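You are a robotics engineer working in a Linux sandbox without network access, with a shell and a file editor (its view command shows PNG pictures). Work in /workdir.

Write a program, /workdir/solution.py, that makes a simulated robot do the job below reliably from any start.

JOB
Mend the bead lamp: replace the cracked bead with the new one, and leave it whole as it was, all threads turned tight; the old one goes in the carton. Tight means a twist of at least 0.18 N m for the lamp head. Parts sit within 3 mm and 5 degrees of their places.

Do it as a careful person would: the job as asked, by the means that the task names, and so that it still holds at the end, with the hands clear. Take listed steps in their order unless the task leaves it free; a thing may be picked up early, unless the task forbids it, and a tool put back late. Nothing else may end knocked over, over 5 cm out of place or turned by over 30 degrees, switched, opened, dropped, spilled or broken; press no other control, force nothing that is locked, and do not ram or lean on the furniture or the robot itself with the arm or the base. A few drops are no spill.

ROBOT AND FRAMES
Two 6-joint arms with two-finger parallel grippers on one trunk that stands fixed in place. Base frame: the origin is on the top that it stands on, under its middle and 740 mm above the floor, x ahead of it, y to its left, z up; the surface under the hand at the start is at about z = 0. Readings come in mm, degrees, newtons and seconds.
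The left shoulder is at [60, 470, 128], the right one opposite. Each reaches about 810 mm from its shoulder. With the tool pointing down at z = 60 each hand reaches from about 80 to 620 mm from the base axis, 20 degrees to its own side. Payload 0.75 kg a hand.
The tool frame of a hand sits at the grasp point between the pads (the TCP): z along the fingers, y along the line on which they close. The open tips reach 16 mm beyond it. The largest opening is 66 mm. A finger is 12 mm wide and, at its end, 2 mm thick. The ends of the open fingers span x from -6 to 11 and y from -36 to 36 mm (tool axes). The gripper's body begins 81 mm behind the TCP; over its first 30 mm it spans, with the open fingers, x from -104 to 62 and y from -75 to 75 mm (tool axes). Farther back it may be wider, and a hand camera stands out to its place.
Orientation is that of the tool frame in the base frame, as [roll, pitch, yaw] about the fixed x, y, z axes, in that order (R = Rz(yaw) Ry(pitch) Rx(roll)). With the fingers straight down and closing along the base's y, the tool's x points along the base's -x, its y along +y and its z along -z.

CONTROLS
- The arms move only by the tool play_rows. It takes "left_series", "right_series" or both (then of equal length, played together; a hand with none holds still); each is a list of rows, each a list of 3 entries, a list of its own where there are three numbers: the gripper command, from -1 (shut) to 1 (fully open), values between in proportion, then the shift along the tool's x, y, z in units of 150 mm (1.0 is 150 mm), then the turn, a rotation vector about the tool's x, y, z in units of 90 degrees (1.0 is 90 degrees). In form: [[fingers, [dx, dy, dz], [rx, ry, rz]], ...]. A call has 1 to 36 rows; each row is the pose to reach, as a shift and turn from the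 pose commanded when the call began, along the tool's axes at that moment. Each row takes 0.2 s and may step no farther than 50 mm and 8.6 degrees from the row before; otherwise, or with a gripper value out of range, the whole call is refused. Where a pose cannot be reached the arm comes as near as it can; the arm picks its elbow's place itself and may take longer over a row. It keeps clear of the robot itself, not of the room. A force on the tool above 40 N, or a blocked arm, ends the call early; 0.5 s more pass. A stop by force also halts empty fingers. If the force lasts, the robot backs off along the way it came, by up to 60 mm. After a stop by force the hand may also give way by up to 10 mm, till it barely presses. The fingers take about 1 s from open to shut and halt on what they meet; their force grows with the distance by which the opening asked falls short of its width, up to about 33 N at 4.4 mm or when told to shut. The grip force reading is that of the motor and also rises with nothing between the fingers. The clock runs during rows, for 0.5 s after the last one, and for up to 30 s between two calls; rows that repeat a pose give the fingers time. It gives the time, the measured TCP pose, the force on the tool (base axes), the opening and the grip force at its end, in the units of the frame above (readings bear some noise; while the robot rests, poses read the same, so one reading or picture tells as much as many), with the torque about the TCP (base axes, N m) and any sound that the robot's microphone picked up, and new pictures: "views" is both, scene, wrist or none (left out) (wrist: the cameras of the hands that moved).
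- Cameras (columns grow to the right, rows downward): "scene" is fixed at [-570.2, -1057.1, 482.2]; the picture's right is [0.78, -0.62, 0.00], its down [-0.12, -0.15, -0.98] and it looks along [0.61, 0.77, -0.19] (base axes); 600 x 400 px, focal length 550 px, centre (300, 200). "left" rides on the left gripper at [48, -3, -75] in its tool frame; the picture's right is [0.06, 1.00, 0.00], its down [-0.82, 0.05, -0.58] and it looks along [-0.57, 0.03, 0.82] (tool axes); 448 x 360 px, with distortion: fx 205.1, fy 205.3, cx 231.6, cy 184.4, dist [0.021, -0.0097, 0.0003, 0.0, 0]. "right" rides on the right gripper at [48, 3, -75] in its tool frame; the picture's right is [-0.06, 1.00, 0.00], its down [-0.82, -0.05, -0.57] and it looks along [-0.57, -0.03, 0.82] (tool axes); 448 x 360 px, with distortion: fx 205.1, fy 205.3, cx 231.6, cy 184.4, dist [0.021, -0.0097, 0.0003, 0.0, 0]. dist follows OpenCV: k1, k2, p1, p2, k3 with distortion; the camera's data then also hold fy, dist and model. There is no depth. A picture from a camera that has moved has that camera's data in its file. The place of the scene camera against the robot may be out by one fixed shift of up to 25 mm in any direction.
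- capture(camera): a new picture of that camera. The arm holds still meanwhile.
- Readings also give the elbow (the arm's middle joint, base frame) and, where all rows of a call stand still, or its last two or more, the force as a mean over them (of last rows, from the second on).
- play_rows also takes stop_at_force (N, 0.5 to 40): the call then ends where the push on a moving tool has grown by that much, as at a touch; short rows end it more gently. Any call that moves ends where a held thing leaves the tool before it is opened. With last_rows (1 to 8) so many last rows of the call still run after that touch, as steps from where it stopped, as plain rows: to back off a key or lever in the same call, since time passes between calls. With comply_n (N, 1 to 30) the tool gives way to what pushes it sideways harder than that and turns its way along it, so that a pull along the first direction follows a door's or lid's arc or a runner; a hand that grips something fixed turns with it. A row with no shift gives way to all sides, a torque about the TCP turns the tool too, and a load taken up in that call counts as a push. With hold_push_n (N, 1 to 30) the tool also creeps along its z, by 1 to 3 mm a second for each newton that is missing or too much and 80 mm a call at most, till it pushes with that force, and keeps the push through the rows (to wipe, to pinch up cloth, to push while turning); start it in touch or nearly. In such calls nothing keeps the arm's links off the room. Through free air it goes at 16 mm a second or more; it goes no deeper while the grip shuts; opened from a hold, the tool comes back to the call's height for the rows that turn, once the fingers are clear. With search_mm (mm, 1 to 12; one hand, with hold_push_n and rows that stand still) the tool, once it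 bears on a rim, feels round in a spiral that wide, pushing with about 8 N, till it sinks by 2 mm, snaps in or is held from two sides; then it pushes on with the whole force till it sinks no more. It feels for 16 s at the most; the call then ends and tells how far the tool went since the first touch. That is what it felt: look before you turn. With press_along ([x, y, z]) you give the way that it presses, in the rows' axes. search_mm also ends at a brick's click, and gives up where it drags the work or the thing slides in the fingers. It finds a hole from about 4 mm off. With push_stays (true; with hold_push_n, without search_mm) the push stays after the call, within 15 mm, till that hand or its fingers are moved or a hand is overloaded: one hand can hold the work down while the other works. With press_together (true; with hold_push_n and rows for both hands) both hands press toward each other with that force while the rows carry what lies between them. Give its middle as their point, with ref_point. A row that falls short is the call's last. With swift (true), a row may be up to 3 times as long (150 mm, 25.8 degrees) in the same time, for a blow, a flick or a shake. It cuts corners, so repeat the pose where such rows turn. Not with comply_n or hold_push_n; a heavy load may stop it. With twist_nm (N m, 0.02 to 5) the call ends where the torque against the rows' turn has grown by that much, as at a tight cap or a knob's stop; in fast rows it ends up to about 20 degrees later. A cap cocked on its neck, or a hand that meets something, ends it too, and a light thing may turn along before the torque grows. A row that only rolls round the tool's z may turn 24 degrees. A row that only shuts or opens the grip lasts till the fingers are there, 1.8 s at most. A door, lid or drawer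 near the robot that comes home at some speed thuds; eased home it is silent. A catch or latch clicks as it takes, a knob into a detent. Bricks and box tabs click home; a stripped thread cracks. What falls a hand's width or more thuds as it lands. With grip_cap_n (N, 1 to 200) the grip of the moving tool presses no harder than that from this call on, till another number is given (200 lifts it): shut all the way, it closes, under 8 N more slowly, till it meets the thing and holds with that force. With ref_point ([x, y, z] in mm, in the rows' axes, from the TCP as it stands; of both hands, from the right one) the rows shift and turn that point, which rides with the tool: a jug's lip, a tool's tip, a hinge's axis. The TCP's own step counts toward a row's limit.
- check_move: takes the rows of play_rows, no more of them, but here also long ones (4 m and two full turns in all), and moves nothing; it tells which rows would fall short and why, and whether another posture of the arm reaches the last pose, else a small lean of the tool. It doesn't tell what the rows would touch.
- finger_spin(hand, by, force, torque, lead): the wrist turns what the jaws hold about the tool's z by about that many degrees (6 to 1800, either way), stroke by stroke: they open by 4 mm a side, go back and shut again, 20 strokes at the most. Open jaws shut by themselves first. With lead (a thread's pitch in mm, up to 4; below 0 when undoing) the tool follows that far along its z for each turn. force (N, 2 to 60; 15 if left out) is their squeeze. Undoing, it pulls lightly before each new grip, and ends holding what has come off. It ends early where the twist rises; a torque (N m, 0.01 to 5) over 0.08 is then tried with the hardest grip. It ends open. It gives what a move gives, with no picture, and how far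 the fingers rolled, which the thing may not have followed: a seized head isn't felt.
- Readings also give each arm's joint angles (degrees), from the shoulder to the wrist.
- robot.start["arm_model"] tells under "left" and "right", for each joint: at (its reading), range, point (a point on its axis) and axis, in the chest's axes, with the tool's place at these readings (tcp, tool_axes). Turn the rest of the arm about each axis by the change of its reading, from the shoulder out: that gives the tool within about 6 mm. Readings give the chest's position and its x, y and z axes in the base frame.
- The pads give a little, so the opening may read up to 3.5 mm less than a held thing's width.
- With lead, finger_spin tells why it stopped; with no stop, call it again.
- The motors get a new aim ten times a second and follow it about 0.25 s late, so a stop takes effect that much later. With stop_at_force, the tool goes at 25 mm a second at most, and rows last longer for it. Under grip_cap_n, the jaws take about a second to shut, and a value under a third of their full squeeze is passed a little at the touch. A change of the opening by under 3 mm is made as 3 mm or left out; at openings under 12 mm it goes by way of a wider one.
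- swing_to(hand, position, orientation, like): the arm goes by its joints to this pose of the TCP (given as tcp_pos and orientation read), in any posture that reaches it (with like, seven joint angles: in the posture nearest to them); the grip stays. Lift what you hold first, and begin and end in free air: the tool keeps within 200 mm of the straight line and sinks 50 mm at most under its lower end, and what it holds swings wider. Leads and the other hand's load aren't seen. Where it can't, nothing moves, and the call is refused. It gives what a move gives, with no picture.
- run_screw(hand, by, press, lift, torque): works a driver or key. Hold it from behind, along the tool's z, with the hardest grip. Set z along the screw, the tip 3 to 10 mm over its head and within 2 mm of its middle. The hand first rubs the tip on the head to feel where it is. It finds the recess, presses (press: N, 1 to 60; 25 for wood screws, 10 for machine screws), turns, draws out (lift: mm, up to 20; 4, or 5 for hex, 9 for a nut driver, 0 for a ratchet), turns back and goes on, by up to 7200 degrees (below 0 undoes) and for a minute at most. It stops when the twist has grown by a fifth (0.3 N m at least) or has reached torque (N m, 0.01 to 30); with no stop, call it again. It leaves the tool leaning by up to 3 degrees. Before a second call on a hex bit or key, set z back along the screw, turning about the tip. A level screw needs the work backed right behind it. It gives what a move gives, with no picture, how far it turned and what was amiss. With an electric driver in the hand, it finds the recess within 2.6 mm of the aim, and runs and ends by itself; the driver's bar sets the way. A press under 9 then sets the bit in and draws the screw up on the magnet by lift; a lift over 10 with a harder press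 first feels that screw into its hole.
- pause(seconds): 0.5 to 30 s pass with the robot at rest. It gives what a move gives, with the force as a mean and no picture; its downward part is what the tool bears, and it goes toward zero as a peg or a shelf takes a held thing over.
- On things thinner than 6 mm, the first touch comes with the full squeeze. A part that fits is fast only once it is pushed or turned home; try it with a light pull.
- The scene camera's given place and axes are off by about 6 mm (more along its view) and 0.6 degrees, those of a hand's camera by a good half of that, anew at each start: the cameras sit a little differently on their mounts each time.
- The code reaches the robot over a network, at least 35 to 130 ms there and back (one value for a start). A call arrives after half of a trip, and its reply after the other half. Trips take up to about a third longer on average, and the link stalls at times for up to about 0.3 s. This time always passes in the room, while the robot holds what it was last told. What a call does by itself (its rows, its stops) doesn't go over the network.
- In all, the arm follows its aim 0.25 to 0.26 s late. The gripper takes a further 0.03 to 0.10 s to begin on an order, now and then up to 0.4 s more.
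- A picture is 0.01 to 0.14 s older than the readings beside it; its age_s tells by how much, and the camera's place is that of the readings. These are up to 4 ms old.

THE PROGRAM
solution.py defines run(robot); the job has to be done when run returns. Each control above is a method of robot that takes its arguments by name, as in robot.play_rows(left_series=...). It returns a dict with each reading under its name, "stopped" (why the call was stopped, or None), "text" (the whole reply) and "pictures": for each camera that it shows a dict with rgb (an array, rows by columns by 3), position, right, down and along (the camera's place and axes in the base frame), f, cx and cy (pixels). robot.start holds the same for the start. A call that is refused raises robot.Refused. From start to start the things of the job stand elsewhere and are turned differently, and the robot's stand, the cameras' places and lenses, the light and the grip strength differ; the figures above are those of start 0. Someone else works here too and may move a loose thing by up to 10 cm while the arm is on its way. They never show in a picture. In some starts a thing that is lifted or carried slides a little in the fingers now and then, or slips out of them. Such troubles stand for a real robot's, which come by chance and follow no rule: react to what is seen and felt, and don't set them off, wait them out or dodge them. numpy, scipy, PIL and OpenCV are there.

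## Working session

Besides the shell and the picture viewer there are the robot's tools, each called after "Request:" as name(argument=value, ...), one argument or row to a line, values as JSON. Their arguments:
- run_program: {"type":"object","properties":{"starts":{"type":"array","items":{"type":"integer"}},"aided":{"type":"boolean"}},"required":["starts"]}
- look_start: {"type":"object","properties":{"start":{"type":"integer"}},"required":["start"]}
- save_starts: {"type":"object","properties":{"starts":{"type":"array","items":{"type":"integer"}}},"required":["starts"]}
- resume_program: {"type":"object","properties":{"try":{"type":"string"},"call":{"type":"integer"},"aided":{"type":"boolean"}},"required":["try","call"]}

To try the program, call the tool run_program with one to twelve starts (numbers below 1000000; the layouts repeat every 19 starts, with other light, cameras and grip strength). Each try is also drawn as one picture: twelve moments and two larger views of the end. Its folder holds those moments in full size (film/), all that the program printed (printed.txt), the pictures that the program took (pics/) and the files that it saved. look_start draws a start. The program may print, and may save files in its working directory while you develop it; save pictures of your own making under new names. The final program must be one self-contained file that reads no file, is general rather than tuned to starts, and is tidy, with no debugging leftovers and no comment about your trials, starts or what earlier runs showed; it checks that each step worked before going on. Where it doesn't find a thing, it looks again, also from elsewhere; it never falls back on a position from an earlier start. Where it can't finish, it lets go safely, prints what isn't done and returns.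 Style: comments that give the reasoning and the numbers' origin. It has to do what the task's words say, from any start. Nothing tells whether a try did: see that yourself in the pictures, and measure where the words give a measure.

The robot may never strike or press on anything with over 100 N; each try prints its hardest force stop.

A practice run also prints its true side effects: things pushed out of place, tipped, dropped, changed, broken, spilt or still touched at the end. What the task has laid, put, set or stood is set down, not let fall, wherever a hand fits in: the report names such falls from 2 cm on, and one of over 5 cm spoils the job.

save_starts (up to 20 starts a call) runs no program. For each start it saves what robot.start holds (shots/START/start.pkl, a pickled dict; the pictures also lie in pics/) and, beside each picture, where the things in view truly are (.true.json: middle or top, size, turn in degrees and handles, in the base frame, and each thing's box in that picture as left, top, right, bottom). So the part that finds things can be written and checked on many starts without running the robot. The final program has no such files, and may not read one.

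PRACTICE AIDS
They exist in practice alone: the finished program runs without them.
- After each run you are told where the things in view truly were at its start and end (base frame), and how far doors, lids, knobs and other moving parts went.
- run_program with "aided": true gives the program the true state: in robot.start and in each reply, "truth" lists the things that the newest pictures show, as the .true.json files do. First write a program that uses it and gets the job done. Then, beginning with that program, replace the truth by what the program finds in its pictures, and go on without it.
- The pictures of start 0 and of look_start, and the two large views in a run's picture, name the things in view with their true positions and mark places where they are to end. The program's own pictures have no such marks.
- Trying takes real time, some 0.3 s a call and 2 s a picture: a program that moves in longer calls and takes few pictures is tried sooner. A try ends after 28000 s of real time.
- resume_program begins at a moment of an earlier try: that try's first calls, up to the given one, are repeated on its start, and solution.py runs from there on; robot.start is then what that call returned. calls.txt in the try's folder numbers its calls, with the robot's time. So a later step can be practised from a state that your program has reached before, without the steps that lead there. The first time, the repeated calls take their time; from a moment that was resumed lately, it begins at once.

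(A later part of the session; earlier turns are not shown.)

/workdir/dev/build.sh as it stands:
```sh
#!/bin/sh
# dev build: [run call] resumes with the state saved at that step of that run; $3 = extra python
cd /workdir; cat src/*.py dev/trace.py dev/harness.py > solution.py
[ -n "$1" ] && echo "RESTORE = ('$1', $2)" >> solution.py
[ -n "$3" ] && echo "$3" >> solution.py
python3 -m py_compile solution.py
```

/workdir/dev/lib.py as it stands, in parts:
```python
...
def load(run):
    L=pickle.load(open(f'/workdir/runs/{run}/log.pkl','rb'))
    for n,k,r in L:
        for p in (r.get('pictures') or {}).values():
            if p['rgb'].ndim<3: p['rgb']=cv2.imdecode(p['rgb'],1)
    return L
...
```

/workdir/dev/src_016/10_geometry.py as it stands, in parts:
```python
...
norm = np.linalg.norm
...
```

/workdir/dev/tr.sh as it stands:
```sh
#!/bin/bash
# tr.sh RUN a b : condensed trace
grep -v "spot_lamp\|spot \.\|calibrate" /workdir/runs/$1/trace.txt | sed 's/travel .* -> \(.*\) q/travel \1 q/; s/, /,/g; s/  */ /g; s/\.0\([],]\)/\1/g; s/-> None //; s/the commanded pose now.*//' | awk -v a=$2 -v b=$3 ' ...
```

```bash
cd /workdir && cat > dev/multi.py <<'E'

# ---- practice only: pick the saved state that matches the moment resumed ----
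_run1 = run
def run(robot):
    global RESTORE
    gap = lambda r: norm(np.subtract(_pickle.load(open('/workdir/runs/%s/log.pkl' % r[0], 'rb'))[r[1]][2]['left_tcp_pos'], robot.start['left_tcp_pos']))
    RESTORE = min(RESTORES, key=gap); print('restore', RESTORE, gap(RESTORE))
    _run1(robot)
E
dev/build.sh "" "" "$(cat dev/multi.py; echo "RESTORES=[('018_start77',234),('018_start82',205),('018_start84',264),('018_start85',254),('018_start87',292)]
def AFTER(job): job.hand.span=job.hand.held.width if job.hand.held else 0
UNTIL=lambda job: len(job.scene.stack)>N0(job) 
_n0=[]
def N0(job):
    _n0.append(len(job.scene.stack)); return _n0[0]
")"
```

```text
(no output)
```

Request:
resume_program(
  try="018_start77",
  call=234,
  aided=true,
)

```text
start 77: the program crashed; ended at 368 s after 0 calls; force stops 0; side effects: lamp spindle is still touched; picture: runs/019_start77/film.png
truly, at the start (base frame, mm): lamp foot middle [96.0, 235.0, 85.0], turned -116.0 degrees; yellow drum middle [96.0, 235.0, 45.0], turned -116.0 degrees; bead middle [290.0, 482.0, 31.0], turned -128.0 degrees; pink disc middle [96.0, 235.0, 115.0], turned -116.0 degrees; dome shade middle [96.0, 235.0, 208.0], turned -116.0 degrees; cracked bead middle [96.0, 235.0, 83.0], turned -116.0 degrees; scrap tray top [239.0, -57.0, 4.0], turned -74.0 degrees; scarf middle [307.0, -371.0, 25.0], its own corners [[291.0, -389.0, 6.0], [272.0, -489.0, 36.0], [252.0, -434.0, 53.0], [410.0, -254.0, 1.0]], 25% lying open; small board middle [266.0, 433.0, 4.0], turned -94.0 degrees; leaflet middle [495.0, 423.0, 133.0], turned -81.0 degrees
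truly, at the end (base frame, mm): lamp foot middle [94.0, 235.0, 85.0], turned -116.0 degrees; yellow drum middle [94.0, 235.0, 45.0], turned -116.0 degrees; bead middle [95.0, 235.0, 83.0], turned 147.0 degrees; pink disc middle [95.0, 235.0, 115.0], turned -117.0 degrees; blue spindle middle [395.0, -21.0, 71.0], turned -93.0 degrees; dome shade middle [170.0, 695.0, 36.0], turned 31.0 degrees; lamp head middle [277.0, 262.0, 20.0], turned -98.0 degrees; cracked bead middle [246.0, -83.0, 27.0], turned -108.0 degrees; scrap tray top [245.0, -89.0, 4.0], turned -88.0 degrees; carton middle [245.0, -89.0, 14.0], turned -88.0 degrees; scarf middle [307.0, -371.0, 25.0], its own corners [[291.0, -389.0, 6.0], [272.0, -489.0, 36.0], [252.0, -434.0, 53.0], [410.0, -254.0, 1.0]], 25% lying open
Traceback (most recent call last):
  File "solution.py", line 2110, in run
    RESTORE = min(RESTORES, key=gap); print('restore', RESTORE, gap(RESTORE))
  File "solution.py", line 2109, in <lambda>
    gap = lambda r: norm(np.subtract(_pickle.load(open('/workdir/runs/%s/log.pkl' % r[0], 'rb'))[r[1]][2]['left_tcp_pos'], robot.start['left_tcp_pos']))
                                     ~~~~~~~~~~~~~~~~~~~~~~~~~~~~~~~~~~~~~~~~~~~~~~~~~~~~~~~~~~~~~~~~~~~~^^^^^^^^^^^^^^^^
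KeyError: 'left_tcp_pos'
```

Request:
resume_program(
  try="018_start87",
  call=292,
  aided=true,
)

```text
start 87: the program crashed; ended at 445 s after 0 calls; force stops 0; side effects: none; picture: runs/020_start87/film.png
truly, at the start (base frame, mm): lamp foot middle [199.0, 174.0, 85.0], turned -69.0 degrees; yellow drum middle [199.0, 174.0, 45.0], turned -69.0 degrees; bead middle [223.0, 447.0, 31.0], turned -140.0 degrees; pink disc middle [199.0, 174.0, 115.0], turned -69.0 degrees; blue spindle middle [199.0, 174.0, 141.0], turned -69.0 degrees; dome shade middle [199.0, 174.0, 208.0], turned -69.0 degrees; cracked bead middle [199.0, 174.0, 83.0], turned -69.0 degrees; scrap tray top [257.0, -39.0, 4.0], turned -112.0 degrees; leaflet middle [499.0, 405.0, 133.0], turned -89.0 degrees; scarf middle [307.0, -371.0, 25.0], its own corners [[291.0, -389.0, 6.0], [272.0, -489.0, 36.0], [252.0, -434.0, 53.0], [410.0, -254.0, 1.0]], 25% lying open; small board middle [270.0, 417.0, 4.0], turned -62.0 degrees
truly, at the end (base frame, mm): lamp foot middle [199.0, 174.0, 85.0], turned -69.0 degrees; yellow drum middle [199.0, 174.0, 45.0], turned -69.0 degrees; bead middle [199.0, 174.0, 83.0], turned 162.0 degrees; pink disc middle [199.0, 174.0, 115.0], turned -66.0 degrees; blue spindle middle [199.0, 174.0, 141.0], turned -64.0 degrees; dome shade middle [246.0, 745.0, 36.0], turned 41.0 degrees; lamp head middle [386.0, 418.0, 20.0], turned -173.0 degrees; cracked bead middle [249.0, -43.0, 27.0], turned -74.0 degrees; scrap tray top [257.0, -40.0, 4.0], turned -112.0 degrees; leaflet middle [499.0, 405.0, 133.0], turned -89.0 degrees; small board middle [269.0, 418.0, 4.0], turned -62.0 degrees; scarf middle [307.0, -371.0, 25.0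], its own corners [[291.0, -389.0, 6.0], [272.0, -489.0, 36.0], [252.0, -434.0, 53.0], [410.0, -254.0, 1.0]], 25% lying open
Traceback (most recent call last):
  File "solution.py", line 2110, in run
    RESTORE = min(RESTORES, key=gap); print('restore', RESTORE, gap(RESTORE))
  File "solution.py", line 2109, in <lambda>
    gap = lambda r: norm(np.subtract(_pickle.load(open('/workdir/runs/%s/log.pkl' % r[0], 'rb'))[r[1]][2]['left_tcp_pos'], robot.start['left_tcp_pos']))
                                     ~~~~~~~~~~~~~~~~~~~~~~~~~~~~~~~~~~~~~~~~~~~~~~~~~~~~~~~~~~~~~~~~~~~~^^^^^^^^^^^^^^^^
KeyError: 'left_tcp_pos'
```

Request:
resume_program(
  try="018_start85",
  call=254,
  aided=true,
)

```text
start 85: the program crashed; ended at 407 s after 0 calls; force stops 0; side effects: none; picture: runs/021_start85/film.png
truly, at the start (base frame, mm): lamp foot middle [202.0, 253.0, 85.0], turned -28.0 degrees; yellow drum middle [202.0, 253.0, 45.0], turned -28.0 degrees; bead middle [220.0, 417.0, 31.0], turned 104.0 degrees; pink disc middle [202.0, 253.0, 115.0], turned -28.0 degrees; blue spindle middle [202.0, 253.0, 141.0], turned -28.0 degrees; dome shade middle [202.0, 253.0, 208.0], turned -28.0 degrees; cracked bead middle [202.0, 253.0, 83.0], turned -28.0 degrees; leaflet middle [477.0, 419.0, 133.0], turned -85.0 degrees; scarf middle [307.0, -371.0, 25.0], its own corners [[291.0, -389.0, 6.0], [272.0, -489.0, 36.0], [252.0, -434.0, 53.0], [410.0, -254.0, 1.0]], 25% lying open; small board middle [240.0, 474.0, 4.0], turned -81.0 degrees
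truly, at the end (base frame, mm): lamp foot middle [202.0, 253.0, 85.0], turned -28.0 degrees; yellow drum middle [202.0, 253.0, 45.0], turned -28.0 degrees; bead middle [201.0, 253.0, 83.0], turned 66.0 degrees; blue spindle middle [141.0, 172.0, 22.0], turned -97.0 degrees; dome shade middle [174.0, 697.0, 36.0], turned 95.0 degrees; lamp head middle [283.0, 109.0, 29.0], turned -26.0 degrees; cracked bead middle [259.0, -44.0, 27.0], turned -40.0 degrees; carton middle [262.0, -53.0, 14.0], turned -117.0 degrees; scarf middle [307.0, -371.0, 25.0], its own corners [[291.0, -389.0, 6.0], [272.0, -489.0, 36.0], [252.0, -434.0, 53.0], [410.0, -254.0, 1.0]], 25% lying open; small board middle [240.0, 474.0, 4.0], turned -81.0 degrees; leaflet middle [477.0, 419.0, 133.0], turned -85.0 degrees
Traceback (most recent call last):
  File "solution.py", line 2110, in run
    RESTORE = min(RESTORES, key=gap); print('restore', RESTORE, gap(RESTORE))
  File "solution.py", line 2109, in <lambda>
    gap = lambda r: norm(np.subtract(_pickle.load(open('/workdir/runs/%s/log.pkl' % r[0], 'rb'))[r[1]][2]['left_tcp_pos'], robot.start['left_tcp_pos']))
                                     ~~~~~~~~~~~~~~~~~~~~~~~~~~~~~~~~~~~~~~~~~~~~~~~~~~~~~~~~~~~~~~~~~~~~^^^^^^^^^^^^^^^^
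KeyError: 'left_tcp_pos'
```

Request:
resume_program(
  try="018_start84",
  call=264,
  aided=true,
)

```text
start 84: the program crashed; ended at 450 s after 0 calls; force stops 0; side effects: none; picture: runs/022_start84/film.png
truly, at the start (base frame, mm): lamp foot middle [163.0, 69.0, 85.0], turned -109.0 degrees; yellow drum middle [163.0, 69.0, 45.0], turned -109.0 degrees; bead middle [246.0, 508.0, 23.0], turned -150.0 degrees; pink disc middle [163.0, 69.0, 115.0], turned -109.0 degrees; blue spindle middle [163.0, 69.0, 141.0], turned -109.0 degrees; dome shade middle [163.0, 69.0, 208.0], turned -109.0 degrees; cracked bead middle [163.0, 69.0, 83.0], turned -109.0 degrees; scrap tray top [253.0, -133.0, 4.0], turned -57.0 degrees; scarf middle [307.0, -471.0, 25.0], its own corners [[291.0, -489.0, 6.0], [272.0, -589.0, 36.0], [252.0, -534.0, 53.0], [410.0, -354.0, 1.0]], 25% lying open; leaflet middle [421.0, 351.0, 133.0], turned -91.0 degrees; small board middle [250.0, 375.0, 4.0], turned -90.0 degrees
truly, at the end (base frame, mm): lamp foot middle [163.0, 69.0, 85.0], turned -109.0 degrees; yellow drum middle [163.0, 69.0, 45.0], turned -109.0 degrees; bead middle [95.0, 610.0, 26.0], turned 100.0 degrees; pink disc middle [127.0, 674.0, 9.0], turned 43.0 degrees; blue spindle middle [168.0, 232.0, 17.0], turned -94.0 degrees; dome shade middle [426.0, 705.0, 36.0], turned 8.0 degrees; lamp head middle [34.0, 231.0, 20.0], turned -171.0 degrees; cracked bead middle [248.0, -136.0, 27.0], turned -107.0 degrees; scrap tray top [253.0, -133.0, 4.0], turned -57.0 degrees; small board middle [250.0, 375.0, 4.0], turned -90.0 degrees; scarf middle [307.0, -471.0, 25.0], its own corners [[291.0, -489.0, 6.0], [272.0, -589.0, 36.0],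 [252.0, -534.0, 53.0], [410.0, -354.0, 1.0]], 25% lying open; leaflet middle [424.0, 351.0, 133.0], turned -92.0 degrees
Traceback (most recent call last):
  File "solution.py", line 2110, in run
    RESTORE = min(RESTORES, key=gap); print('restore', RESTORE, gap(RESTORE))
  File "solution.py", line 2109, in <lambda>
    gap = lambda r: norm(np.subtract(_pickle.load(open('/workdir/runs/%s/log.pkl' % r[0], 'rb'))[r[1]][2]['left_tcp_pos'], robot.start['left_tcp_pos']))
                                     ~~~~~~~~~~~~~~~~~~~~~~~~~~~~~~~~~~~~~~~~~~~~~~~~~~~~~~~~~~~~~~~~~~~~^^^^^^^^^^^^^^^^
KeyError: 'left_tcp_pos'
```

Request:
resume_program(
  try="018_start82",
  call=205,
  aided=true,
)

```text
start 82: the program crashed; ended at 319 s after 0 calls; force stops 0; side effects: scrap tray was pushed out of place; lamp cracked was dropped, not set down; picture: runs/023_start82/film.png
truly, at the start (base frame, mm): lamp foot middle [218.0, 124.0, 85.0], turned -9.0 degrees; yellow drum middle [218.0, 124.0, 45.0], turned -9.0 degrees; bead middle [222.0, 487.0, 26.0], turned -148.0 degrees; pink disc middle [218.0, 124.0, 115.0], turned -9.0 degrees; blue spindle middle [218.0, 124.0, 141.0], turned -9.0 degrees; dome shade middle [218.0, 124.0, 208.0], turned -9.0 degrees; cracked bead middle [218.0, 124.0, 83.0], turned -9.0 degrees; scrap tray top [249.0, -131.0, 4.0], turned -80.0 degrees; leaflet middle [467.0, 344.0, 133.0], turned -100.0 degrees; scarf middle [307.0, -471.0, 25.0], its own corners [[291.0, -489.0, 6.0], [272.0, -589.0, 36.0], [252.0, -534.0, 53.0], [410.0, -354.0, 1.0]], 25% lying open; small board middle [250.0, 310.0, 4.0], turned -85.0 degrees
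truly, at the end (base frame, mm): lamp foot middle [218.0, 124.0, 85.0], turned -9.0 degrees; yellow drum middle [218.0, 124.0, 45.0], turned -9.0 degrees; bead middle [222.0, 487.0, 26.0], turned -148.0 degrees; pink disc middle [129.0, 666.0, 9.0], turned 123.0 degrees; blue spindle middle [58.0, 192.0, 17.0], turned -36.0 degrees; dome shade middle [277.0, 556.0, 60.0], turned 85.0 degrees; lamp head middle [141.0, 265.0, 29.0], turned -13.0 degrees; cracked bead middle [550.0, -68.0, 26.0], turned 12.0 degrees; scrap tray top [255.0, -252.0, 4.0], turned -91.0 degrees; scarf middle [307.0, -471.0, 25.0], its own corners [[291.0, -489.0, 6.0], [272.0, -589.0, 36.0], [252.0, -534.0, 53.0], [410.0, -354.0, 1.0]], 25% lying open; carton middle [255.0, -252.0, 14.0], turned -91.0 degrees; leaflet middle [467.0, 344.0, 133.0], turned -100.0 degrees; small board middle [250.0, 310.0, 4.0], turned -85.0 degrees
Traceback (most recent call last):
  File "solution.py", line 2110, in run
    RESTORE = min(RESTORES, key=gap); print('restore', RESTORE, gap(RESTORE))
  File "solution.py", line 2109, in <lambda>
    gap = lambda r: norm(np.subtract(_pickle.load(open('/workdir/runs/%s/log.pkl' % r[0], 'rb'))[r[1]][2]['left_tcp_pos'], robot.start['left_tcp_pos']))
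                                     ~~~~~~~~~~~~~~~~~~~~~~~~~~~~~~~~~~~~~~~~~~~~~~~~~~~~~~~~~~~~~~~~~~~~^^^^^^^^^^^^^^^^
KeyError: 'left_tcp_pos'
```

```bash
cd /workdir && cat > dev/multi.py <<'E'

# ---- practice only: pick the saved state that matches the moment resumed ----
_run1 = run
def run(robot):
    global RESTORE
    def gap(r):
        L = _pickle.load(open('/workdir/runs/%s/log.pkl' % r[0], 'rb'))[:r[1] + 1]
        if 'left_tcp_pos' in robot.start: return norm(np.subtract([x[2] for x in L if 'left_tcp_pos' in x[2]][-1]['left_tcp_pos'], robot.start['left_tcp_pos']))
        return abs([x[2] for x in L if 'clock' in x[2]][-1]['clock'] - robot.start['clock'])
    RESTORE = min(RESTORES, key=gap); print('restore', RESTORE, gap(RESTORE))
    _run1(robot)
E
python3 - <<'E'
import pickle
for r,n in [('018_start77',234),('018_start82',205),('018_start84',264),('018_start85',254),('018_start87',292)]:
    L=pickle.load(open(f'/workdir/runs/{r}/log.pkl','rb')); print(r,L[n][0],list(L[n][2])[:6],L[n][2].get('clock'))
E
dev/build.sh "" "" "$(cat dev/multi.py; echo "RESTORES=[('018_start77',234),('018_start82',205),('018_start84',264),('018_start85',254),('018_start87',292)]
def AFTER(job): job.hand.span=job.hand.held.width if job.hand.held else 0
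UNTIL=lambda job: len(job.scene.stack)>N0(job) 
_n0=[]
def N0(job):
    _n0.append(len(job.scene.stack)); return _n0[0]
")"
```

```text
018_start77 capture ['stopped', 'text', 'taken', 'truth', 'pictures'] None
018_start82 play_rows ['stopped', 'text', 'clock', 'left_tcp_pos', 'left_orientation', 'left_wrist_force'] 319.4
018_start84 capture ['stopped', 'text', 'taken', 'truth', 'pictures'] None
018_start85 play_rows ['stopped', 'text', 'clock', 'left_tcp_pos', 'left_orientation', 'left_wrist_force'] 407.3
018_start87 play_rows ['stopped', 'text', 'clock', 'left_tcp_pos', 'left_orientation', 'left_wrist_force'] 445.0
```

```bash
cd /workdir && cat > dev/multi.py <<'E'

# ---- practice only: pick the saved state that matches the moment resumed ----
_run1 = run
def run(robot):
    global RESTORE
    def gap(r):
        L = _pickle.load(open('/workdir/runs/%s/log.pkl' % r[0], 'rb'))[:r[1] + 1]
        where = lambda d: d['left_tcp_pos'] if 'left_tcp_pos' in robot.start else d['pictures']['left']['position']
        for x in L[::-1]:
            try: return norm(np.subtract(where(x[2]), where(robot.start)))
            except (KeyError, TypeError): pass
    RESTORE = min(RESTORES, key=gap); print('restore', RESTORE, gap(RESTORE))
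    _run1(robot)
E
dev/build.sh "" "" "$(cat dev/multi.py; echo "RESTORES=[('018_start77',234),('018_start82',205),('018_start84',264),('018_start85',254),('018_start87',292)]
def AFTER(job): job.hand.span=job.hand.held.width if job.hand.held else 0
UNTIL=lambda job: len(job.scene.stack)>N0(job) 
_n0=[]
def N0(job):
    _n0.append(len(job.scene.stack)); return _n0[0]
")"
```

```text
(no output)
```

Request:
resume_program(
  try="018_start82",
  call=205,
  aided=true,
)

```text
start 82: the program ran to its end; ended at 445 s after 86 calls; force stops 0; side effects: scrap tray was pushed out of place; picture: runs/024_start82/film.png
truly, at the start (base frame, mm): lamp foot middle [218.0, 124.0, 85.0], turned -9.0 degrees; yellow drum middle [218.0, 124.0, 45.0], turned -9.0 degrees; bead middle [222.0, 487.0, 26.0], turned -148.0 degrees; pink disc middle [218.0, 124.0, 115.0], turned -9.0 degrees; blue spindle middle [218.0, 124.0, 141.0], turned -9.0 degrees; dome shade middle [218.0, 124.0, 208.0], turned -9.0 degrees; cracked bead middle [218.0, 124.0, 83.0], turned -9.0 degrees; scrap tray top [249.0, -131.0, 4.0], turned -80.0 degrees; leaflet middle [467.0, 344.0, 133.0], turned -100.0 degrees; scarf middle [307.0, -471.0, 25.0], its own corners [[291.0, -489.0, 6.0], [272.0, -589.0, 36.0], [252.0, -534.0, 53.0], [410.0, -354.0, 1.0]], 25% lying open; small board middle [250.0, 310.0, 4.0], turned -85.0 degrees
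truly, at the end (base frame, mm): lamp foot middle [218.0, 124.0, 85.0], turned -9.0 degrees; yellow drum middle [218.0, 124.0, 45.0], turned -9.0 degrees; bead middle [218.0, 125.0, 83.0], turned 41.0 degrees; pink disc middle [129.0, 666.0, 9.0], turned 123.0 degrees; blue spindle middle [58.0, 192.0, 17.0], turned -36.0 degrees; dome shade middle [320.0, 734.0, 36.0], turned -85.0 degrees; lamp head middle [141.0, 265.0, 29.0], turned -13.0 degrees; cracked bead middle [252.0, -245.0, 30.0], turned -45.0 degrees; scrap tray top [255.0, -253.0, 4.0], turned -91.0 degrees; small board middle [250.0, 310.0, 4.0], turned -85.0 degrees; scarf middle [307.0, -471.0, 25.0], its own corners [[291.0, -489.0, 6.0], [272.0, -589.0, 36.0], [252.0, -534.0, 53.0], [410.0, -354.0, 1.0]], 25% lying open; leaflet middle [467.0, 344.0, 133.0], turned -100.0 degrees; carton middle [255.0, -253.0, 14.0], turned -91.0 degrees
restore ('018_start82', 205) 0.36055512754640207
ended at 291
real 246 s, cpu 6 s, clock 445, calls 291, pictures 91
```

Request:
resume_program(
  try="018_start84",
  call=264,
  aided=true,
)

```text
start 84: the program ran to its end; ended at 657 s after 128 calls; force stops 0; side effects: none; picture: runs/025_start84/film.png
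truly, at the start (base frame, mm): lamp foot middle [163.0, 69.0, 85.0], turned -109.0 degrees; yellow drum middle [163.0, 69.0, 45.0], turned -109.0 degrees; bead middle [246.0, 508.0, 23.0], turned -150.0 degrees; pink disc middle [163.0, 69.0, 115.0], turned -109.0 degrees; blue spindle middle [163.0, 69.0, 141.0], turned -109.0 degrees; dome shade middle [163.0, 69.0, 208.0], turned -109.0 degrees; cracked bead middle [163.0, 69.0, 83.0], turned -109.0 degrees; scrap tray top [253.0, -133.0, 4.0], turned -57.0 degrees; scarf middle [307.0, -471.0, 25.0], its own corners [[291.0, -489.0, 6.0], [272.0, -589.0, 36.0], [252.0, -534.0, 53.0], [410.0, -354.0, 1.0]], 25% lying open; leaflet middle [421.0, 351.0, 133.0], turned -91.0 degrees; small board middle [250.0, 375.0, 4.0], turned -90.0 degrees
truly, at the end (base frame, mm): lamp foot middle [163.0, 72.0, 85.0], turned -107.0 degrees; yellow drum middle [163.0, 72.0, 45.0], turned -107.0 degrees; bead middle [163.0, 73.0, 83.0], turned -39.0 degrees; pink disc middle [127.0, 674.0, 9.0], turned 43.0 degrees; blue spindle middle [168.0, 232.0, 17.0], turned -94.0 degrees; dome shade middle [426.0, 705.0, 36.0], turned 8.0 degrees; lamp head middle [34.0, 231.0, 20.0], turned -171.0 degrees; cracked bead middle [248.0, -136.0, 27.0], turned -107.0 degrees; scrap tray top [253.0, -133.0, 4.0], turned -57.0 degrees; carton middle [253.0, -133.0, 14.0], turned -57.0 degrees; scarf middle [307.0, -471.0, 25.0], its own corners [[291.0, -489.0, 6.0], [272.0, -589.0, 36.0], [252.0, -534.0, 53.0], [410.0, -354.0, 1.0]], 25% lying open; small board middle [250.0, 375.0, 4.0], turned -90.0 degrees; leaflet middle [424.0, 351.0, 133.0], turned -92.0 degrees
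restore ('018_start84', 264) 0.7211102550927962
Trouble: the new bead did not come down on its seat
ended at 392
real 350 s, cpu 7 s, clock 656, calls 392, pictures 111
```

Request:
resume_program(
  try="018_start85",
  call=254,
  aided=true,
)

```text
start 85: the program ran to its end; ended at 516 s after 66 calls; force stops 0; side effects: none; picture: runs/026_start85/film.png
truly, at the start (base frame, mm): lamp foot middle [202.0, 253.0, 85.0], turned -28.0 degrees; yellow drum middle [202.0, 253.0, 45.0], turned -28.0 degrees; bead middle [220.0, 417.0, 31.0], turned 104.0 degrees; pink disc middle [202.0, 253.0, 115.0], turned -28.0 degrees; blue spindle middle [202.0, 253.0, 141.0], turned -28.0 degrees; dome shade middle [202.0, 253.0, 208.0], turned -28.0 degrees; cracked bead middle [202.0, 253.0, 83.0], turned -28.0 degrees; leaflet middle [477.0, 419.0, 133.0], turned -85.0 degrees; scarf middle [307.0, -371.0, 25.0], its own corners [[291.0, -389.0, 6.0], [272.0, -489.0, 36.0], [252.0, -434.0, 53.0], [410.0, -254.0, 1.0]], 25% lying open; small board middle [240.0, 474.0, 4.0], turned -81.0 degrees
truly, at the end (base frame, mm): lamp foot middle [202.0, 253.0, 85.0], turned -28.0 degrees; yellow drum middle [202.0, 253.0, 45.0], turned -28.0 degrees; bead middle [201.0, 253.0, 83.0], turned 66.0 degrees; pink disc middle [201.0, 253.0, 115.0], turned -25.0 degrees; blue spindle middle [201.0, 253.0, 141.0], turned 9.0 degrees; dome shade middle [174.0, 697.0, 36.0], turned 95.0 degrees; lamp head middle [283.0, 109.0, 29.0], turned -26.0 degrees; cracked bead middle [259.0, -44.0, 27.0], turned -40.0 degrees; scrap tray top [262.0, -53.0, 4.0], turned -117.0 degrees; small board middle [240.0, 474.0, 4.0], turned -81.0 degrees; scarf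 middle [307.0, -371.0, 25.0], its own corners [[291.0, -389.0, 6.0], [272.0, -489.0, 36.0], [252.0, -434.0, 53.0], [410.0, -254.0, 1.0]], 25% lying open; leaflet middle [477.0, 419.0, 133.0], turned -85.0 degrees; carton middle [262.0, -53.0, 14.0], turned -117.0 degrees
restore ('018_start85', 254) 0.1732050807568861
ended at 320
real 159 s, cpu 7 s, clock 516, calls 320, pictures 89
```

Request:
resume_program(
  try="018_start87",
  call=292,
  aided=true,
)

```text
start 87: the program ran to its end; ended at 560 s after 80 calls; force stops 0; side effects: none; picture: runs/027_start87/film.png
truly, at the start (base frame, mm): lamp foot middle [199.0, 174.0, 85.0], turned -69.0 degrees; yellow drum middle [199.0, 174.0, 45.0], turned -69.0 degrees; bead middle [223.0, 447.0, 31.0], turned -140.0 degrees; pink disc middle [199.0, 174.0, 115.0], turned -69.0 degrees; blue spindle middle [199.0, 174.0, 141.0], turned -69.0 degrees; dome shade middle [199.0, 174.0, 208.0], turned -69.0 degrees; cracked bead middle [199.0, 174.0, 83.0], turned -69.0 degrees; scrap tray top [257.0, -39.0, 4.0], turned -112.0 degrees; leaflet middle [499.0, 405.0, 133.0], turned -89.0 degrees; scarf middle [307.0, -371.0, 25.0], its own corners [[291.0, -389.0, 6.0], [272.0, -489.0, 36.0], [252.0, -434.0, 53.0], [410.0, -254.0, 1.0]], 25% lying open; small board middle [270.0, 417.0, 4.0], turned -62.0 degrees
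truly, at the end (base frame, mm): lamp foot middle [200.0, 174.0, 85.0], turned -69.0 degrees; yellow drum middle [199.0, 174.0, 45.0], turned -69.0 degrees; bead middle [199.0, 174.0, 83.0], turned 162.0 degrees; pink disc middle [199.0, 174.0, 115.0], turned -66.0 degrees; blue spindle middle [199.0, 174.0, 141.0], turned -64.0 degrees; dome shade middle [239.0, 736.0, 36.0], turned 41.0 degrees; lamp head middle [200.0, 174.0, 191.0], turned -32.0 degrees; cracked bead middle [249.0, -43.0, 27.0], turned -74.0 degrees; scrap tray top [257.0, -40.0, 4.0], turned -112.0 degrees; scarf middle [307.0, -371.0, 25.0], its own corners [[291.0, -389.0, 6.0], [272.0, -489.0, 36.0], [252.0, -434.0, 53.0], [410.0, -254.0, 1.0]], 25% lying open; carton middle [257.0, -40.0, 14.0], turned -112.0 degrees; small board middle [269.0, 418.0, 4.0], turned -62.0 degrees; leaflet middle [499.0, 405.0, 133.0], turned -89.0 degrees
restore ('018_start87', 292) 0.14142135623730148
ended at 372
real 305 s, cpu 9 s, clock 560, calls 372, pictures 102
```

Request:
resume_program(
  try="018_start77",
  call=234,
  aided=true,
)

```text
start 77: the program ran to its end; ended at 470 s after 73 calls; force stops 0; side effects: none; picture: runs/028_start77/film.png
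truly, at the start (base frame, mm): lamp foot middle [96.0, 235.0, 85.0], turned -116.0 degrees; yellow drum middle [96.0, 235.0, 45.0], turned -116.0 degrees; bead middle [290.0, 482.0, 31.0], turned -128.0 degrees; pink disc middle [96.0, 235.0, 115.0], turned -116.0 degrees; dome shade middle [96.0, 235.0, 208.0], turned -116.0 degrees; cracked bead middle [96.0, 235.0, 83.0], turned -116.0 degrees; scrap tray top [239.0, -57.0, 4.0], turned -74.0 degrees; scarf middle [307.0, -371.0, 25.0], its own corners [[291.0, -389.0, 6.0], [272.0, -489.0, 36.0], [252.0, -434.0, 53.0], [410.0, -254.0, 1.0]], 25% lying open; small board middle [266.0, 433.0, 4.0], turned -94.0 degrees; leaflet middle [495.0, 423.0, 133.0], turned -81.0 degrees
truly, at the end (base frame, mm): lamp foot middle [94.0, 235.0, 85.0], turned -116.0 degrees; yellow drum middle [94.0, 235.0, 45.0], turned -116.0 degrees; bead middle [95.0, 235.0, 83.0], turned 147.0 degrees; pink disc middle [95.0, 235.0, 115.0], turned -117.0 degrees; blue spindle middle [94.0, 235.0, 141.0], turned 99.0 degrees; dome shade middle [170.0, 695.0, 36.0], turned 31.0 degrees; lamp head middle [277.0, 262.0, 20.0], turned -98.0 degrees; cracked bead middle [246.0, -83.0, 27.0], turned -108.0 degrees; scrap tray top [245.0, -89.0, 4.0], turned -88.0 degrees; scarf middle [307.0, -371.0, 25.0], its own corners [[291.0, -389.0, 6.0], [272.0, -489.0, 36.0], [252.0, -434.0, 53.0], [410.0, -254.0, 1.0]], 25% lying open; small board middle [266.0, 432.0, 4.0], turned -94.0 degrees; carton middle [245.0, -89.0, 14.0], turned -88.0 degrees
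restore ('018_start77', 234) 0.24494897427832854
Trouble: the spindle slipped out of the fingers
ended at 307
real 229 s, cpu 6 s, clock 470, calls 307, pictures 86
```

```bash
cd /workdir && dev/tr.sh 025_start84 264 400 200 | grep -v "settle" | head -150
```

```text
[264 0] == step [] held None
[264 0] >> fetch new bead
[264 0] >> find new bead
[265 452] travel [97.3,613.8,106.9] q [-75,-37,146,-0,71,2] at [96.54,613.88,104.74]
[266 452] >> pick_up new bead False
[269 459] travel [133.4,604,65.4] q [-27,-8,140,-26,87,-27] at [135.11,605.32,91.81]
[270 459] track . new bead -> True [94.25,612.43,26.31] [0.98,-0.17,0.12] [95,610,26] t83
[271 460] slide [103.3,610.7,32.7] 14.0 -> True at [135.04,605.28,91.52] F [-0.9,0.2,1.9]
[272 461] slide [153.3,601.7,110] -> True at [153.39,602.68,109.25] F [0,0.8,-3.5]
[272 461] >> find new bead
[273 466] travel [98.7,613.9,106.9] q [-75,-38,146,-0,72,2] at [98.81,612.41,108.29]
[274 466] >> pick_up new bead False
[277 473] travel [130.4,604.8,68.1] q [-27,-10,140,-26,88,152] at [130.55,604.53,99.05]
[278 473] track . new bead -> True [92.94,612.54,25.8] [0.97,-0.17,0.17] [95,610,26] t83
[279 474] slide [99.2,611.3,35] 14.0 -> True at [130.4,605.22,97.57] F [0.6,-1.9,2.3]
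[280 475] slide [150.9,601,118.3] -> True at [152.32,601.07,118.27] F [-3.3,0.4,-0.2]
[280 475] >> find new bead
[281 480] travel [97.3,614,106.4] q [-76,-38,146,0,71,1] at [96.67,613.04,107.01]
[282 480] >> pick_up new bead False
[285 488] travel [51.5,620.4,64.9] q [-130,-8,142,27,83,26] at [50.2,621.72,79.77]
[286 488] track . new bead -> True [93.65,609.69,23.73] [-0.93,0.16,-0.33] [95,610,26] t83
[287 489] slide [84.6,611.5,30.1] 14.0 -> True at [50.32,621.55,79.44] F [-1.1,2.5,3.3]
[288 490] slide [36.4,624.2,93.6] -> True at [36.03,625.67,93.45] F [0.5,0.8,-3.4]
[288 490] >> find new bead
[289 494] travel [102.9,631.3,100.9] q [-76,-20,137,1,78,1] at [102.67,630.76,100.57]
[290 494] >> pick_up new bead False
[293 502] travel [54,619.5,68.3] q [-130,-7,143,27,83,-154] at [52.16,622.53,78.67]
[294 502] track . new bead -> True [94.29,609.72,25.18] [-0.98,0.19,-0.11] [95,610,26] t83
[295 504] slide [88,610.9,34.4] 14.0 -> True at [52.22,622.43,78.46] F [-1,3.4,4.8]
[296 504] slide [38.3,625,92.5] -> True at [36.77,624.91,92.76] F [0.7,0.5,-3.5]
[296 504] >> find new bead
[297 510] travel [103.6,631.3,102.4] q [-75,-21,137,0,78,1] at [104.4,630.93,102.37]
[298 510] >> pick_up new bead False
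[299 513] travel [121.1,621.1,75.2] q [-49,-10,139,-15,78,-25] at [121.47,620.01,71.25]
[300 513] track . new bead -> True [94.6,612.05,26.53] [0.98,-0.19,-0] [95,610,26] t83
[301 515] slide [101.5,614.2,35.1] 14.0 -> True at [108.04,616.76,47.69] F [1.1,0.5,2.2]
[302 515] track . new bead -> True [94.48,612.28,26.58] [0.84,-0.54,0.07] [95,610,26] t83
[306 520] shut_on new bead [94.5,612.3,26.6] -> True w 47.3
[307 521] slide [106.6,616.7,106.7] -> True at [107.09,617.11,108.5] F [0.4,0.6,-3.5]
[308 521] measure_hold needed=False -> . [0.86,-0.08,26.46] ax [-0.72,-0.46,-0.52] at [93.87,612.93,85.94] [96,611,87] t83
[308 521] >> park
[308 521] >> set_down [220,604,0] .
[309 528] travel [210.9,615.2,83.8] q [-69,-9,137,27,74,81] at [209.55,615.73,82.58]
[310 528] measure_hold needed=False -> . [1.34,0.59,24.93] ax [-0.7,-0.46,-0.55] at [218.14,604.15,62.19] [221,601,63] t89
[311 530] slide [211.2,615.3,51] 14.0 -> True at [210.24,613.47,52.01] F [0.4,0.5,1.2]
[314 535] press 34.99 -> True at [210.83,613.28,46.54] F [-1.1,1.5,4.1]
[316 538] slide [196.2,632.6,85.8] -> True at [196.7,634,87.35] F [0.3,0.4,-2]
[317 538] track . new bead -> False [219.78,602.07,26.11] [-0.64,0.77,0.02] [231,602,26] t83
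[317 538] >> find new bead
[318 544] travel [224.2,600.6,106.7] q [-39,-24,137,0,67,1] at [223.58,599.73,108.09]
[319 544] >> find new bead
[320 545] travel [234.2,605.4,103.4] q [-38,-21,136,0,65,1] at [233.06,605.33,101.32]
[321 545] >> pick_up new bead False
[324 552] travel [206.1,635.1,69.6] q [-75,-1,134,31,75,37] at [206.38,632.38,68.96]
[325 552] track . new bead -> True [228.77,604.46,22.58] [-0.6,0.8,0.03] [231,602,26] t83
[326 555] slide [223.7,611.1,30] 14.0 -> True at [222.77,612.08,30.64] F [-1.2,0.7,2.2]
[327 555] track . new bead -> True [228.44,605.34,23.65] [-0.58,0.81,-0.02] [231,602,26] t83
[328 557] shut_on new bead [228.4,605.3,23.6] -> True w 52.8
[329 558] slide [223.1,612.1,89.7] -> True at [224.4,612.03,90.35] F [-0.1,-0.1,-4]
[330 558] measure_hold needed=False -> . [3.31,0.07,8.96] ax [-0.75,0,-0.66] at [229.28,605.57,85.29] [232,603,86] t83
[330 558] >> park
[330 558] >> set_down [220,604,0] .
[332 568] travel [221.5,608.3,66.4] q [-52,15,119,13,94,-168] at [222.33,608.82,66.19]
[333 568] measure_hold needed=False -> . [2.97,0.01,9.13] ax [-0.78,-0.15,-0.6] at [220.64,604.21,57.93] [223,601,58] t4
[334 570] slide [221.7,608.6,37.1] 14.0 -> True at [220.03,608.87,37.4] F [1.2,0.3,1]
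[337 575] press 21.1 -> True at [219.88,608.69,31.81] F [1,-0.7,4.1]
[339 578] slide [232.1,641.2,62.2] -> True at [234.72,641.73,62.83] F [-1.9,-4.5,0.9]
[340 578] track . new bead -> True [217.38,602.29,23.05] [0.01,-0.04,1] [220,599,23] t0
[340 578] >> find new bead
[341 586] travel [221.8,600.8,103.6] q [-39,-24,138,0,66,1] at [219.31,599.51,105.1]
[342 586] >> pick_up new bead False
[343 587] travel [219.8,604.7,74.9] q [-40,-20,141,-0,59,-0] at [219.53,604.8,74.61]
[344 587] track . new bead -> True [218.48,603,21.8] [0.02,0.01,1] [220,599,23] t0
[345 590] slide [220,604.3,32.8] 14.0 -> True at [218.88,604.64,31.92] F [-0.1,0.1,2.5]
[346 590] track . new bead -> True [218.56,603.49,22.22] [0.03,0,1] [220,599,23] t0
[347 591] shut_on new bead [218.6,603.5,22.2] -> True w 52.5
[348 593] slide [218.7,603.5,91.5] -> True at [220.47,604.45,92.29] F [1.3,0.4,-4.3]
[349 593] measure_hold needed=False -> . [0.12,0.08,9.47] ax [-0,-0.02,-1] at [220.34,604.48,82.82] [222,601,84] t1
[349 593] >> thread
[349 593] >> enter
[351 600] travel [177.8,34.3,214.6] q [75,19,67,1,94,0] at [174.85,32.43,208.84]
[352 600] measure_hold -> . [-0.57,0.3,9.16] ax [0.02,0,-1] at [175.07,32.04,199.67] [169,29,199] t1
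[353 603] slide [168.1,72.5,218.5] -> True at [169.72,71.93,215.24] F [0.8,-5.5,0.2]
[354 603] slide [168.1,72.5,216.5] -> True at [169.2,73.21,216.42] F [1.6,-5.1,-0.6]
[355 604] slide [168.1,72.5,213.5] -> True at [167.75,72.76,214.56] F [-0.2,-0.4,-0.2]
[356 605] slide [168.1,72.5,210.5] -> True at [167.22,72.5,212.78] F [-1.1,-1.3,0.6]
[357 606] slide [168.1,72.5,207.5] -> True at [168.38,73,207.79] F [-0.6,-1.3,0.6]
[358 607] slide [168.1,72.5,204.5] -> True at [168.96,72.33,206.04] F [0,0.7,8.3]
[359 608] slide [168.1,72.5,201.5] -> True at [168.85,73.13,206.21] F [-0.2,-4.9,6.3]
[360 609] press 194.49 -> True at [168.86,73.2,206.36] F [0.9,-4.6,3.7]
[361 616] STOP: stopped in row 5 (left hand): it sank and bears again,or is held from two sides; the commanded pose is now the measured one
[361 616] feel_for_hole 3 at [167.11,71.82,185.48] F [-0.6,1.4,-2.1]
[362 617] STOP: stopped in row 1 (left hand): the force on the tool changed by as much as was asked; 
[363 618] slide [167.1,71.8,102.3] 14.0 -> False at [167.17,71.95,184.47] F [0.1,0.7,-4.3]
[364 620] STOP: stopped in row 1 (left hand): the force on the tool changed by as much as was asked; 
[365 620] slide [167.1,71.8,102.3] 14.0 -> False at [167.04,72.86,183.6] F [-0.2,3.6,-6.7]
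[366 622] STOP: stopped in row 1 (left hand): the force on the tool changed by as much as was asked; 
[367 623] slide [167.1,71.8,102.3] 14.0 -> False at [167.12,72.85,183.49] F [1.1,2.4,-3.3]
[368 624] press 88.32 -> True at [167.11,72.79,183.29] F [-0.1,3.3,2.8]
[368 624] >> lift_off
[369 626] STOP: stopped in row 2 (left hand): the force on the tool changed by as much as was asked; 
[370 627] slide [167.1,72.8,216.2] 14.0 -> False at [166.93,75.02,185.9] F [-0.5,4.6,9]
[371 629] slide [167.1,72.8,216.2] 14.0 -> True at [167.71,69.94,212.45] F [-0.9,4.9,-3]
[371 629] !! thread the new bead did not come down on its seat
[371 629] >> recover
[372 630] slide [167.7,69.9,216.2] 14.0 -> True at [167.79,70.18,215.49] F [-0.7,5.1,-3.7]
[372 630] == step [] held new bead
[372 630] >> fetch new bead
[372 630] >> thread
[372 630] >> enter
[373 631] travel [178.1,35.9,218.5] q [75,19,66,-0,96,-0] at [176.77,35.75,218.42]
[374 631] measure_hold -> . [-0.67,0.02,11.49] ax [-0.01,-0.06,-1] at [176.91,35.31,206.92] [171,33,206] t6
[375 633] slide [169.3,76.5,220.8] -> True at [168.93,75.76,218.67] F [1.9,-5.8,0.9]
[376 633] slide [169.3,76.5,218.8] -> True at [168.94,76.04,218.9] F [2.1,-5.5,1.4]
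[377 634] slide [169.3,76.5,215.8] -> True at [170.04,76.48,216.33] F [1.5,-5.5,0.3]
[378 635] slide [169.3,76.5,212.8] -> True at [169.42,76.75,213.26] F [2.3,-5.1,0.6]
[379 636] slide [169.3,76.5,209.8] -> True at [169.16,77.1,210.61] F [-0.3,-2,1.6]
[380 637] slide [169.3,76.5,206.8] -> True at [169.32,76.48,207.04] F [-0.1,2.5,-1.6]
[381 638] slide [169.3,76.5,203.8] -> True at [169.3,76.36,204.37] F [1.4,-5.8,0.7]
[382 638] slide [169.3,76.5,200.8] -> True at [169.38,75.49,199.7] F [1.4,-4.3,1.3]
[383 640] press 196.84 -> False at [169.06,76.09,191.66] F [1.8,-5.1,0.2]
[384 645] slide [169.1,76.1,102.4] 14.0 -> True at [168.65,75.23,104.96] F [0.5,-1,3.3]
[389 653] press 88.38 -> True at [168.79,75.41,95.44] F [1.5,0.3,11.3]
[391 656] slide [168.9,75.4,200.5] -> True at [168.89,74.46,197.76] F [0.5,0,-2.5]
[392 656] seated . new bead 0.0 -> S(0.97 n65 [169.1,75.4,84.4] ax[-0.001,-0.002,1]) [163,73,83] t0
[392 656] == step ['new bead'] held None
```

```bash
cd /workdir && dev/tr.sh 028_start77 234 400 200 | grep -v "settle" | head -70
```

```text
[234 0] == step ['new bead','disc'] held spindle
[234 0] >> fetch spindle
[234 0] >> park
[234 0] >> set_down [292,112,0] .
[237 379] travel [295.7,112.7,67.6] q [43,29,85,30,84,-109] at [297.35,110.91,73.29]
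[238 379] measure_hold needed=False -> . [2.28,0.12,6.07] ax [0.85,-0.01,-0.53] at [295.67,110.88,67.03] [298,115,70] t83
[239 381] slide [293.7,111.9,35.3] 14.0 -> True at [292.28,113.88,34.82] F [-0.7,0.6,0.7]
[241 384] press 19.32 -> True at [292.07,113.12,28.59] F [1.9,-0.2,5.8]
[243 387] slide [317.7,121.5,67.7] -> True at [317.49,122.59,64.1] F [-0.4,-0.5,-1.9]
[244 387] track . spindle -> True [285.04,115.15,20.56] [0.84,0.53,0.06] [288,119,24] t90
[244 387] >> find spindle
[245 391] travel [286.8,112.1,100.6] q [58,16,93,-0,71,0] at [286.96,111.82,102.9]
[246 391] >> pick_up spindle False
[249 399] travel [253.9,93.5,59.7] q [81,31,90,-41,83,-52] at [254.5,92.14,60.83]
[250 399] track . spindle -> True [284.23,113.26,24.72] [0.84,0.54,-0] [288,119,24] t90
[251 402] slide [279.5,110.2,27.6] 14.0 -> True at [278.41,109.97,27.25] F [-1.3,-2.3,1.8]
[252 402] track . spindle -> True [284.67,113.26,24.16] [0.84,0.55,0.02] [288,119,24] t90
[253 404] shut_on spindle [284.7,113.3,24.2] -> True w 49.0
[254 405] slide [278.9,110.7,86.4] -> True at [278.31,112,81.45] F [-0.1,1.4,-4.1]
[255 405] measure_hold needed=False -> . [2.76,0.02,5.93] ax [-0.73,-0,-0.69] at [283.45,115.37,79.22] [286,121,78] t90
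[255 405] >> park
[255 405] >> set_down [280,112,0] .
[257 407] STOP: stopped in row 1 (left hand): the held thing left the tool; the commanded pose is now the measured one
[257 407] SOUND ['heard: thud']
[258 408] !! travel the spindle slipped out of the fingers
[258 408] !! set_down the spindle slipped out of the fingers
[258 408] !! park the spindle slipped out of the fingers
[258 408] !! fetch the spindle slipped out of the fingers
[258 408] >> recover
[259 410] >> retrieve spindle [283.7,116,129] False
[259 410] >> find spindle
[260 414] travel [285.5,113,97.1] q [58,17,94,-0,70,-0] at [285.26,113.16,93.35]
[261 414] == step ['new bead','disc'] held None
[261 414] >> fetch spindle
[261 414] >> find spindle
[262 417] travel [310.1,31.5,97.2] q [60,32,68,0,80,-0] at [311.11,32.27,99.31]
[263 417] >> pick_up spindle False
[264 420] travel [298.3,46.9,70.6] q [62,21,94,-5,51,16] at [297.44,46.9,67.41]
[265 420] track . spindle -> True [306.48,37.53,20.48] [-0.49,0.6,0.63] [309,43,22] t128
[266 423] slide [306.7,37.2,26.8] 14.0 -> True at [306.28,37.39,30.84] F [-3.3,5.2,0.5]
[267 423] track . spindle -> True [305.87,38,20.87] [-0.49,0.6,0.63] [309,43,22] t128
[269 425] shut_on spindle [305.9,38,20.9] -> True w 49.1
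[270 426] slide [308.9,39,87.2] -> True at [307.72,39.84,79.43] F [-0.7,0.4,-3.9]
[271 426] measure_hold needed=False -> . [2.53,0.21,6.18] ax [0.58,0.03,-0.82] at [307.26,40.71,72.83] [309,46,74] t129
[271 426] >> park
[271 426] >> set_down [256,88,0] .
[272 430] travel [259.8,83.8,55.6] q [59,45,58,8,110,16] at [260.12,81.09,62.02]
[273 430] measure_hold needed=False -> . [2.53,0.07,6.43] ax [0.59,-0.01,-0.81] at [256.16,85.18,58.11] [258,89,60] t177
[274 432] slide [260,83.8,25.4] 14.0 -> True at [259.28,84.22,24.53] F [-0.1,-1.3,0.8]
[276 435] press 9.38 -> True at [259.48,84.59,19.26] F [0,-0.3,1.8]
[278 438] slide [277.9,65.3,56.9] -> True at [276.32,64.31,59.66] F [-5.4,9,-0.7]
[279 438] track . spindle -> True [255.32,89.09,14.45] [0.01,-0.04,1] [258,92,17] t180
[279 438] >> find spindle
[280 440] travel [256.8,85.9,94.5] q [63,18,91,-0,71,0] at [257.62,86.15,92.21]
[281 440] >> pick_up spindle False
[282 442] travel [257.4,85.4,62.7] q [63,20,95,-0,65,-0] at [257.37,84.55,65.58]
[283 442] track . spindle -> True [256.07,86.95,14.91] [-0.01,0.03,1] [258,92,17] t180
[284 445] slide [257,85.2,20.9] 14.0 -> True at [255.58,85.65,21.47] F [0.7,-0.7,1.5]
[285 445] track . spindle -> True [256.6,86.65,15.61] [-0.03,0.04,1] [258,92,17] t180
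[287 448] shut_on spindle [256.6,86.7,15.6] -> True w 46.5
[288 449] slide [257.1,85.8,80.7] -> True at [257.06,86.33,75.75] F [-1.1,0.8,-4.8]
[289 449] measure_hold needed=False -> . [1.11,0.09,5.16] ax [0.03,0.01,-1] at [256.63,87.43,70.6] [258,93,72] t179
[289 449] >> thread
[289 449] >> enter
[290 452] travel [99,191.1,203.9] q [82,-14,109,-1,86,1] at [100.49,192.15,207.55]
[291 452] measure_hold -> . [1.08,-0.01,5] ax [0.05,0.02,-1] at [100.38,193.31,202.57] [101,199,202] t179
[292 453] slide [93.8,229.3,205.9] -> True at [93.58,228.49,207.29] F [0.9,-5.2,1.1]
[293 454] slide [93.8,229.3,203.9] -> True at [92.21,230.14,203.34] F [0.7,-0.1,1.4]
[294 455] slide [93.8,229.3,200.9] -> True at [94.04,229.51,200.21] F [0.7,0.2,1.8]
[295 456] slide [93.8,229.3,197.9] -> True at [93.68,228.79,197.41] F [-0.2,-0.6,1.3]
```

```bash
cd /workdir && cp -r src dev/src_028 && cat src/*.py > /tmp/s.py && awk 'length>120{print FILENAME": "FNR": "length}' src/*.py; python3 - <<'E'
import ast,re,collections
s=open('/tmp/s.py').read(); t=ast.parse(s)
loads=collections.Counter(); defs=set()
for n in ast.walk(t):
    if isinstance(n,ast.Name):
        (loads.update([n.id]) if isinstance(n.ctx,ast.Load) else defs.add(n.id))
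    elif isinstance(n,ast.Attribute):
        (loads.update([n.attr]) if isinstance(n.ctx,ast.Load) else defs.add(n.attr))
    elif isinstance(n,(ast.FunctionDef,ast.ClassDef)): defs.add(n.name)
print('unused:',[d for d in defs if not loads[d]])
for f in ast.walk(t):
    if isinstance(f,ast.FunctionDef):
        L={n.id for n in ast.walk(f) if isinstance(n,ast.Name) and isinstance(n.ctx,ast.Load)}
        S={n.id for n in ast.walk(f) if isinstance(n,ast.Name) and isinstance(n.ctx,ast.Store)}|{a.arg for a in f.args.args}
        if S-L-{'_','self'}: print(f.name,S-L-{'_','self'})
print([f.name for f in ast.walk(t) if isinstance(f,(ast.FunctionDef,ast.ClassDef)) and not ast.get_docstring(f) and f.end_lineno-f.lineno>5 and f.name!='__init__'])
E
python3 -m pyflakes --version; python3 -m pycodestyle --version
```

```text
src/40_vision.py: 137: 123
src/85_job.py: 81: 121
src/85_job.py: 164: 121
src/85_job.py: 316: 122
unused: ['__init__', 'torque', 'covariance', '_']
['misfits', 'park', 'take_off', 'leave_on_lamp', 'run']
python3.13: No module named pyflakes
python3.13: No module named pycodestyle
```

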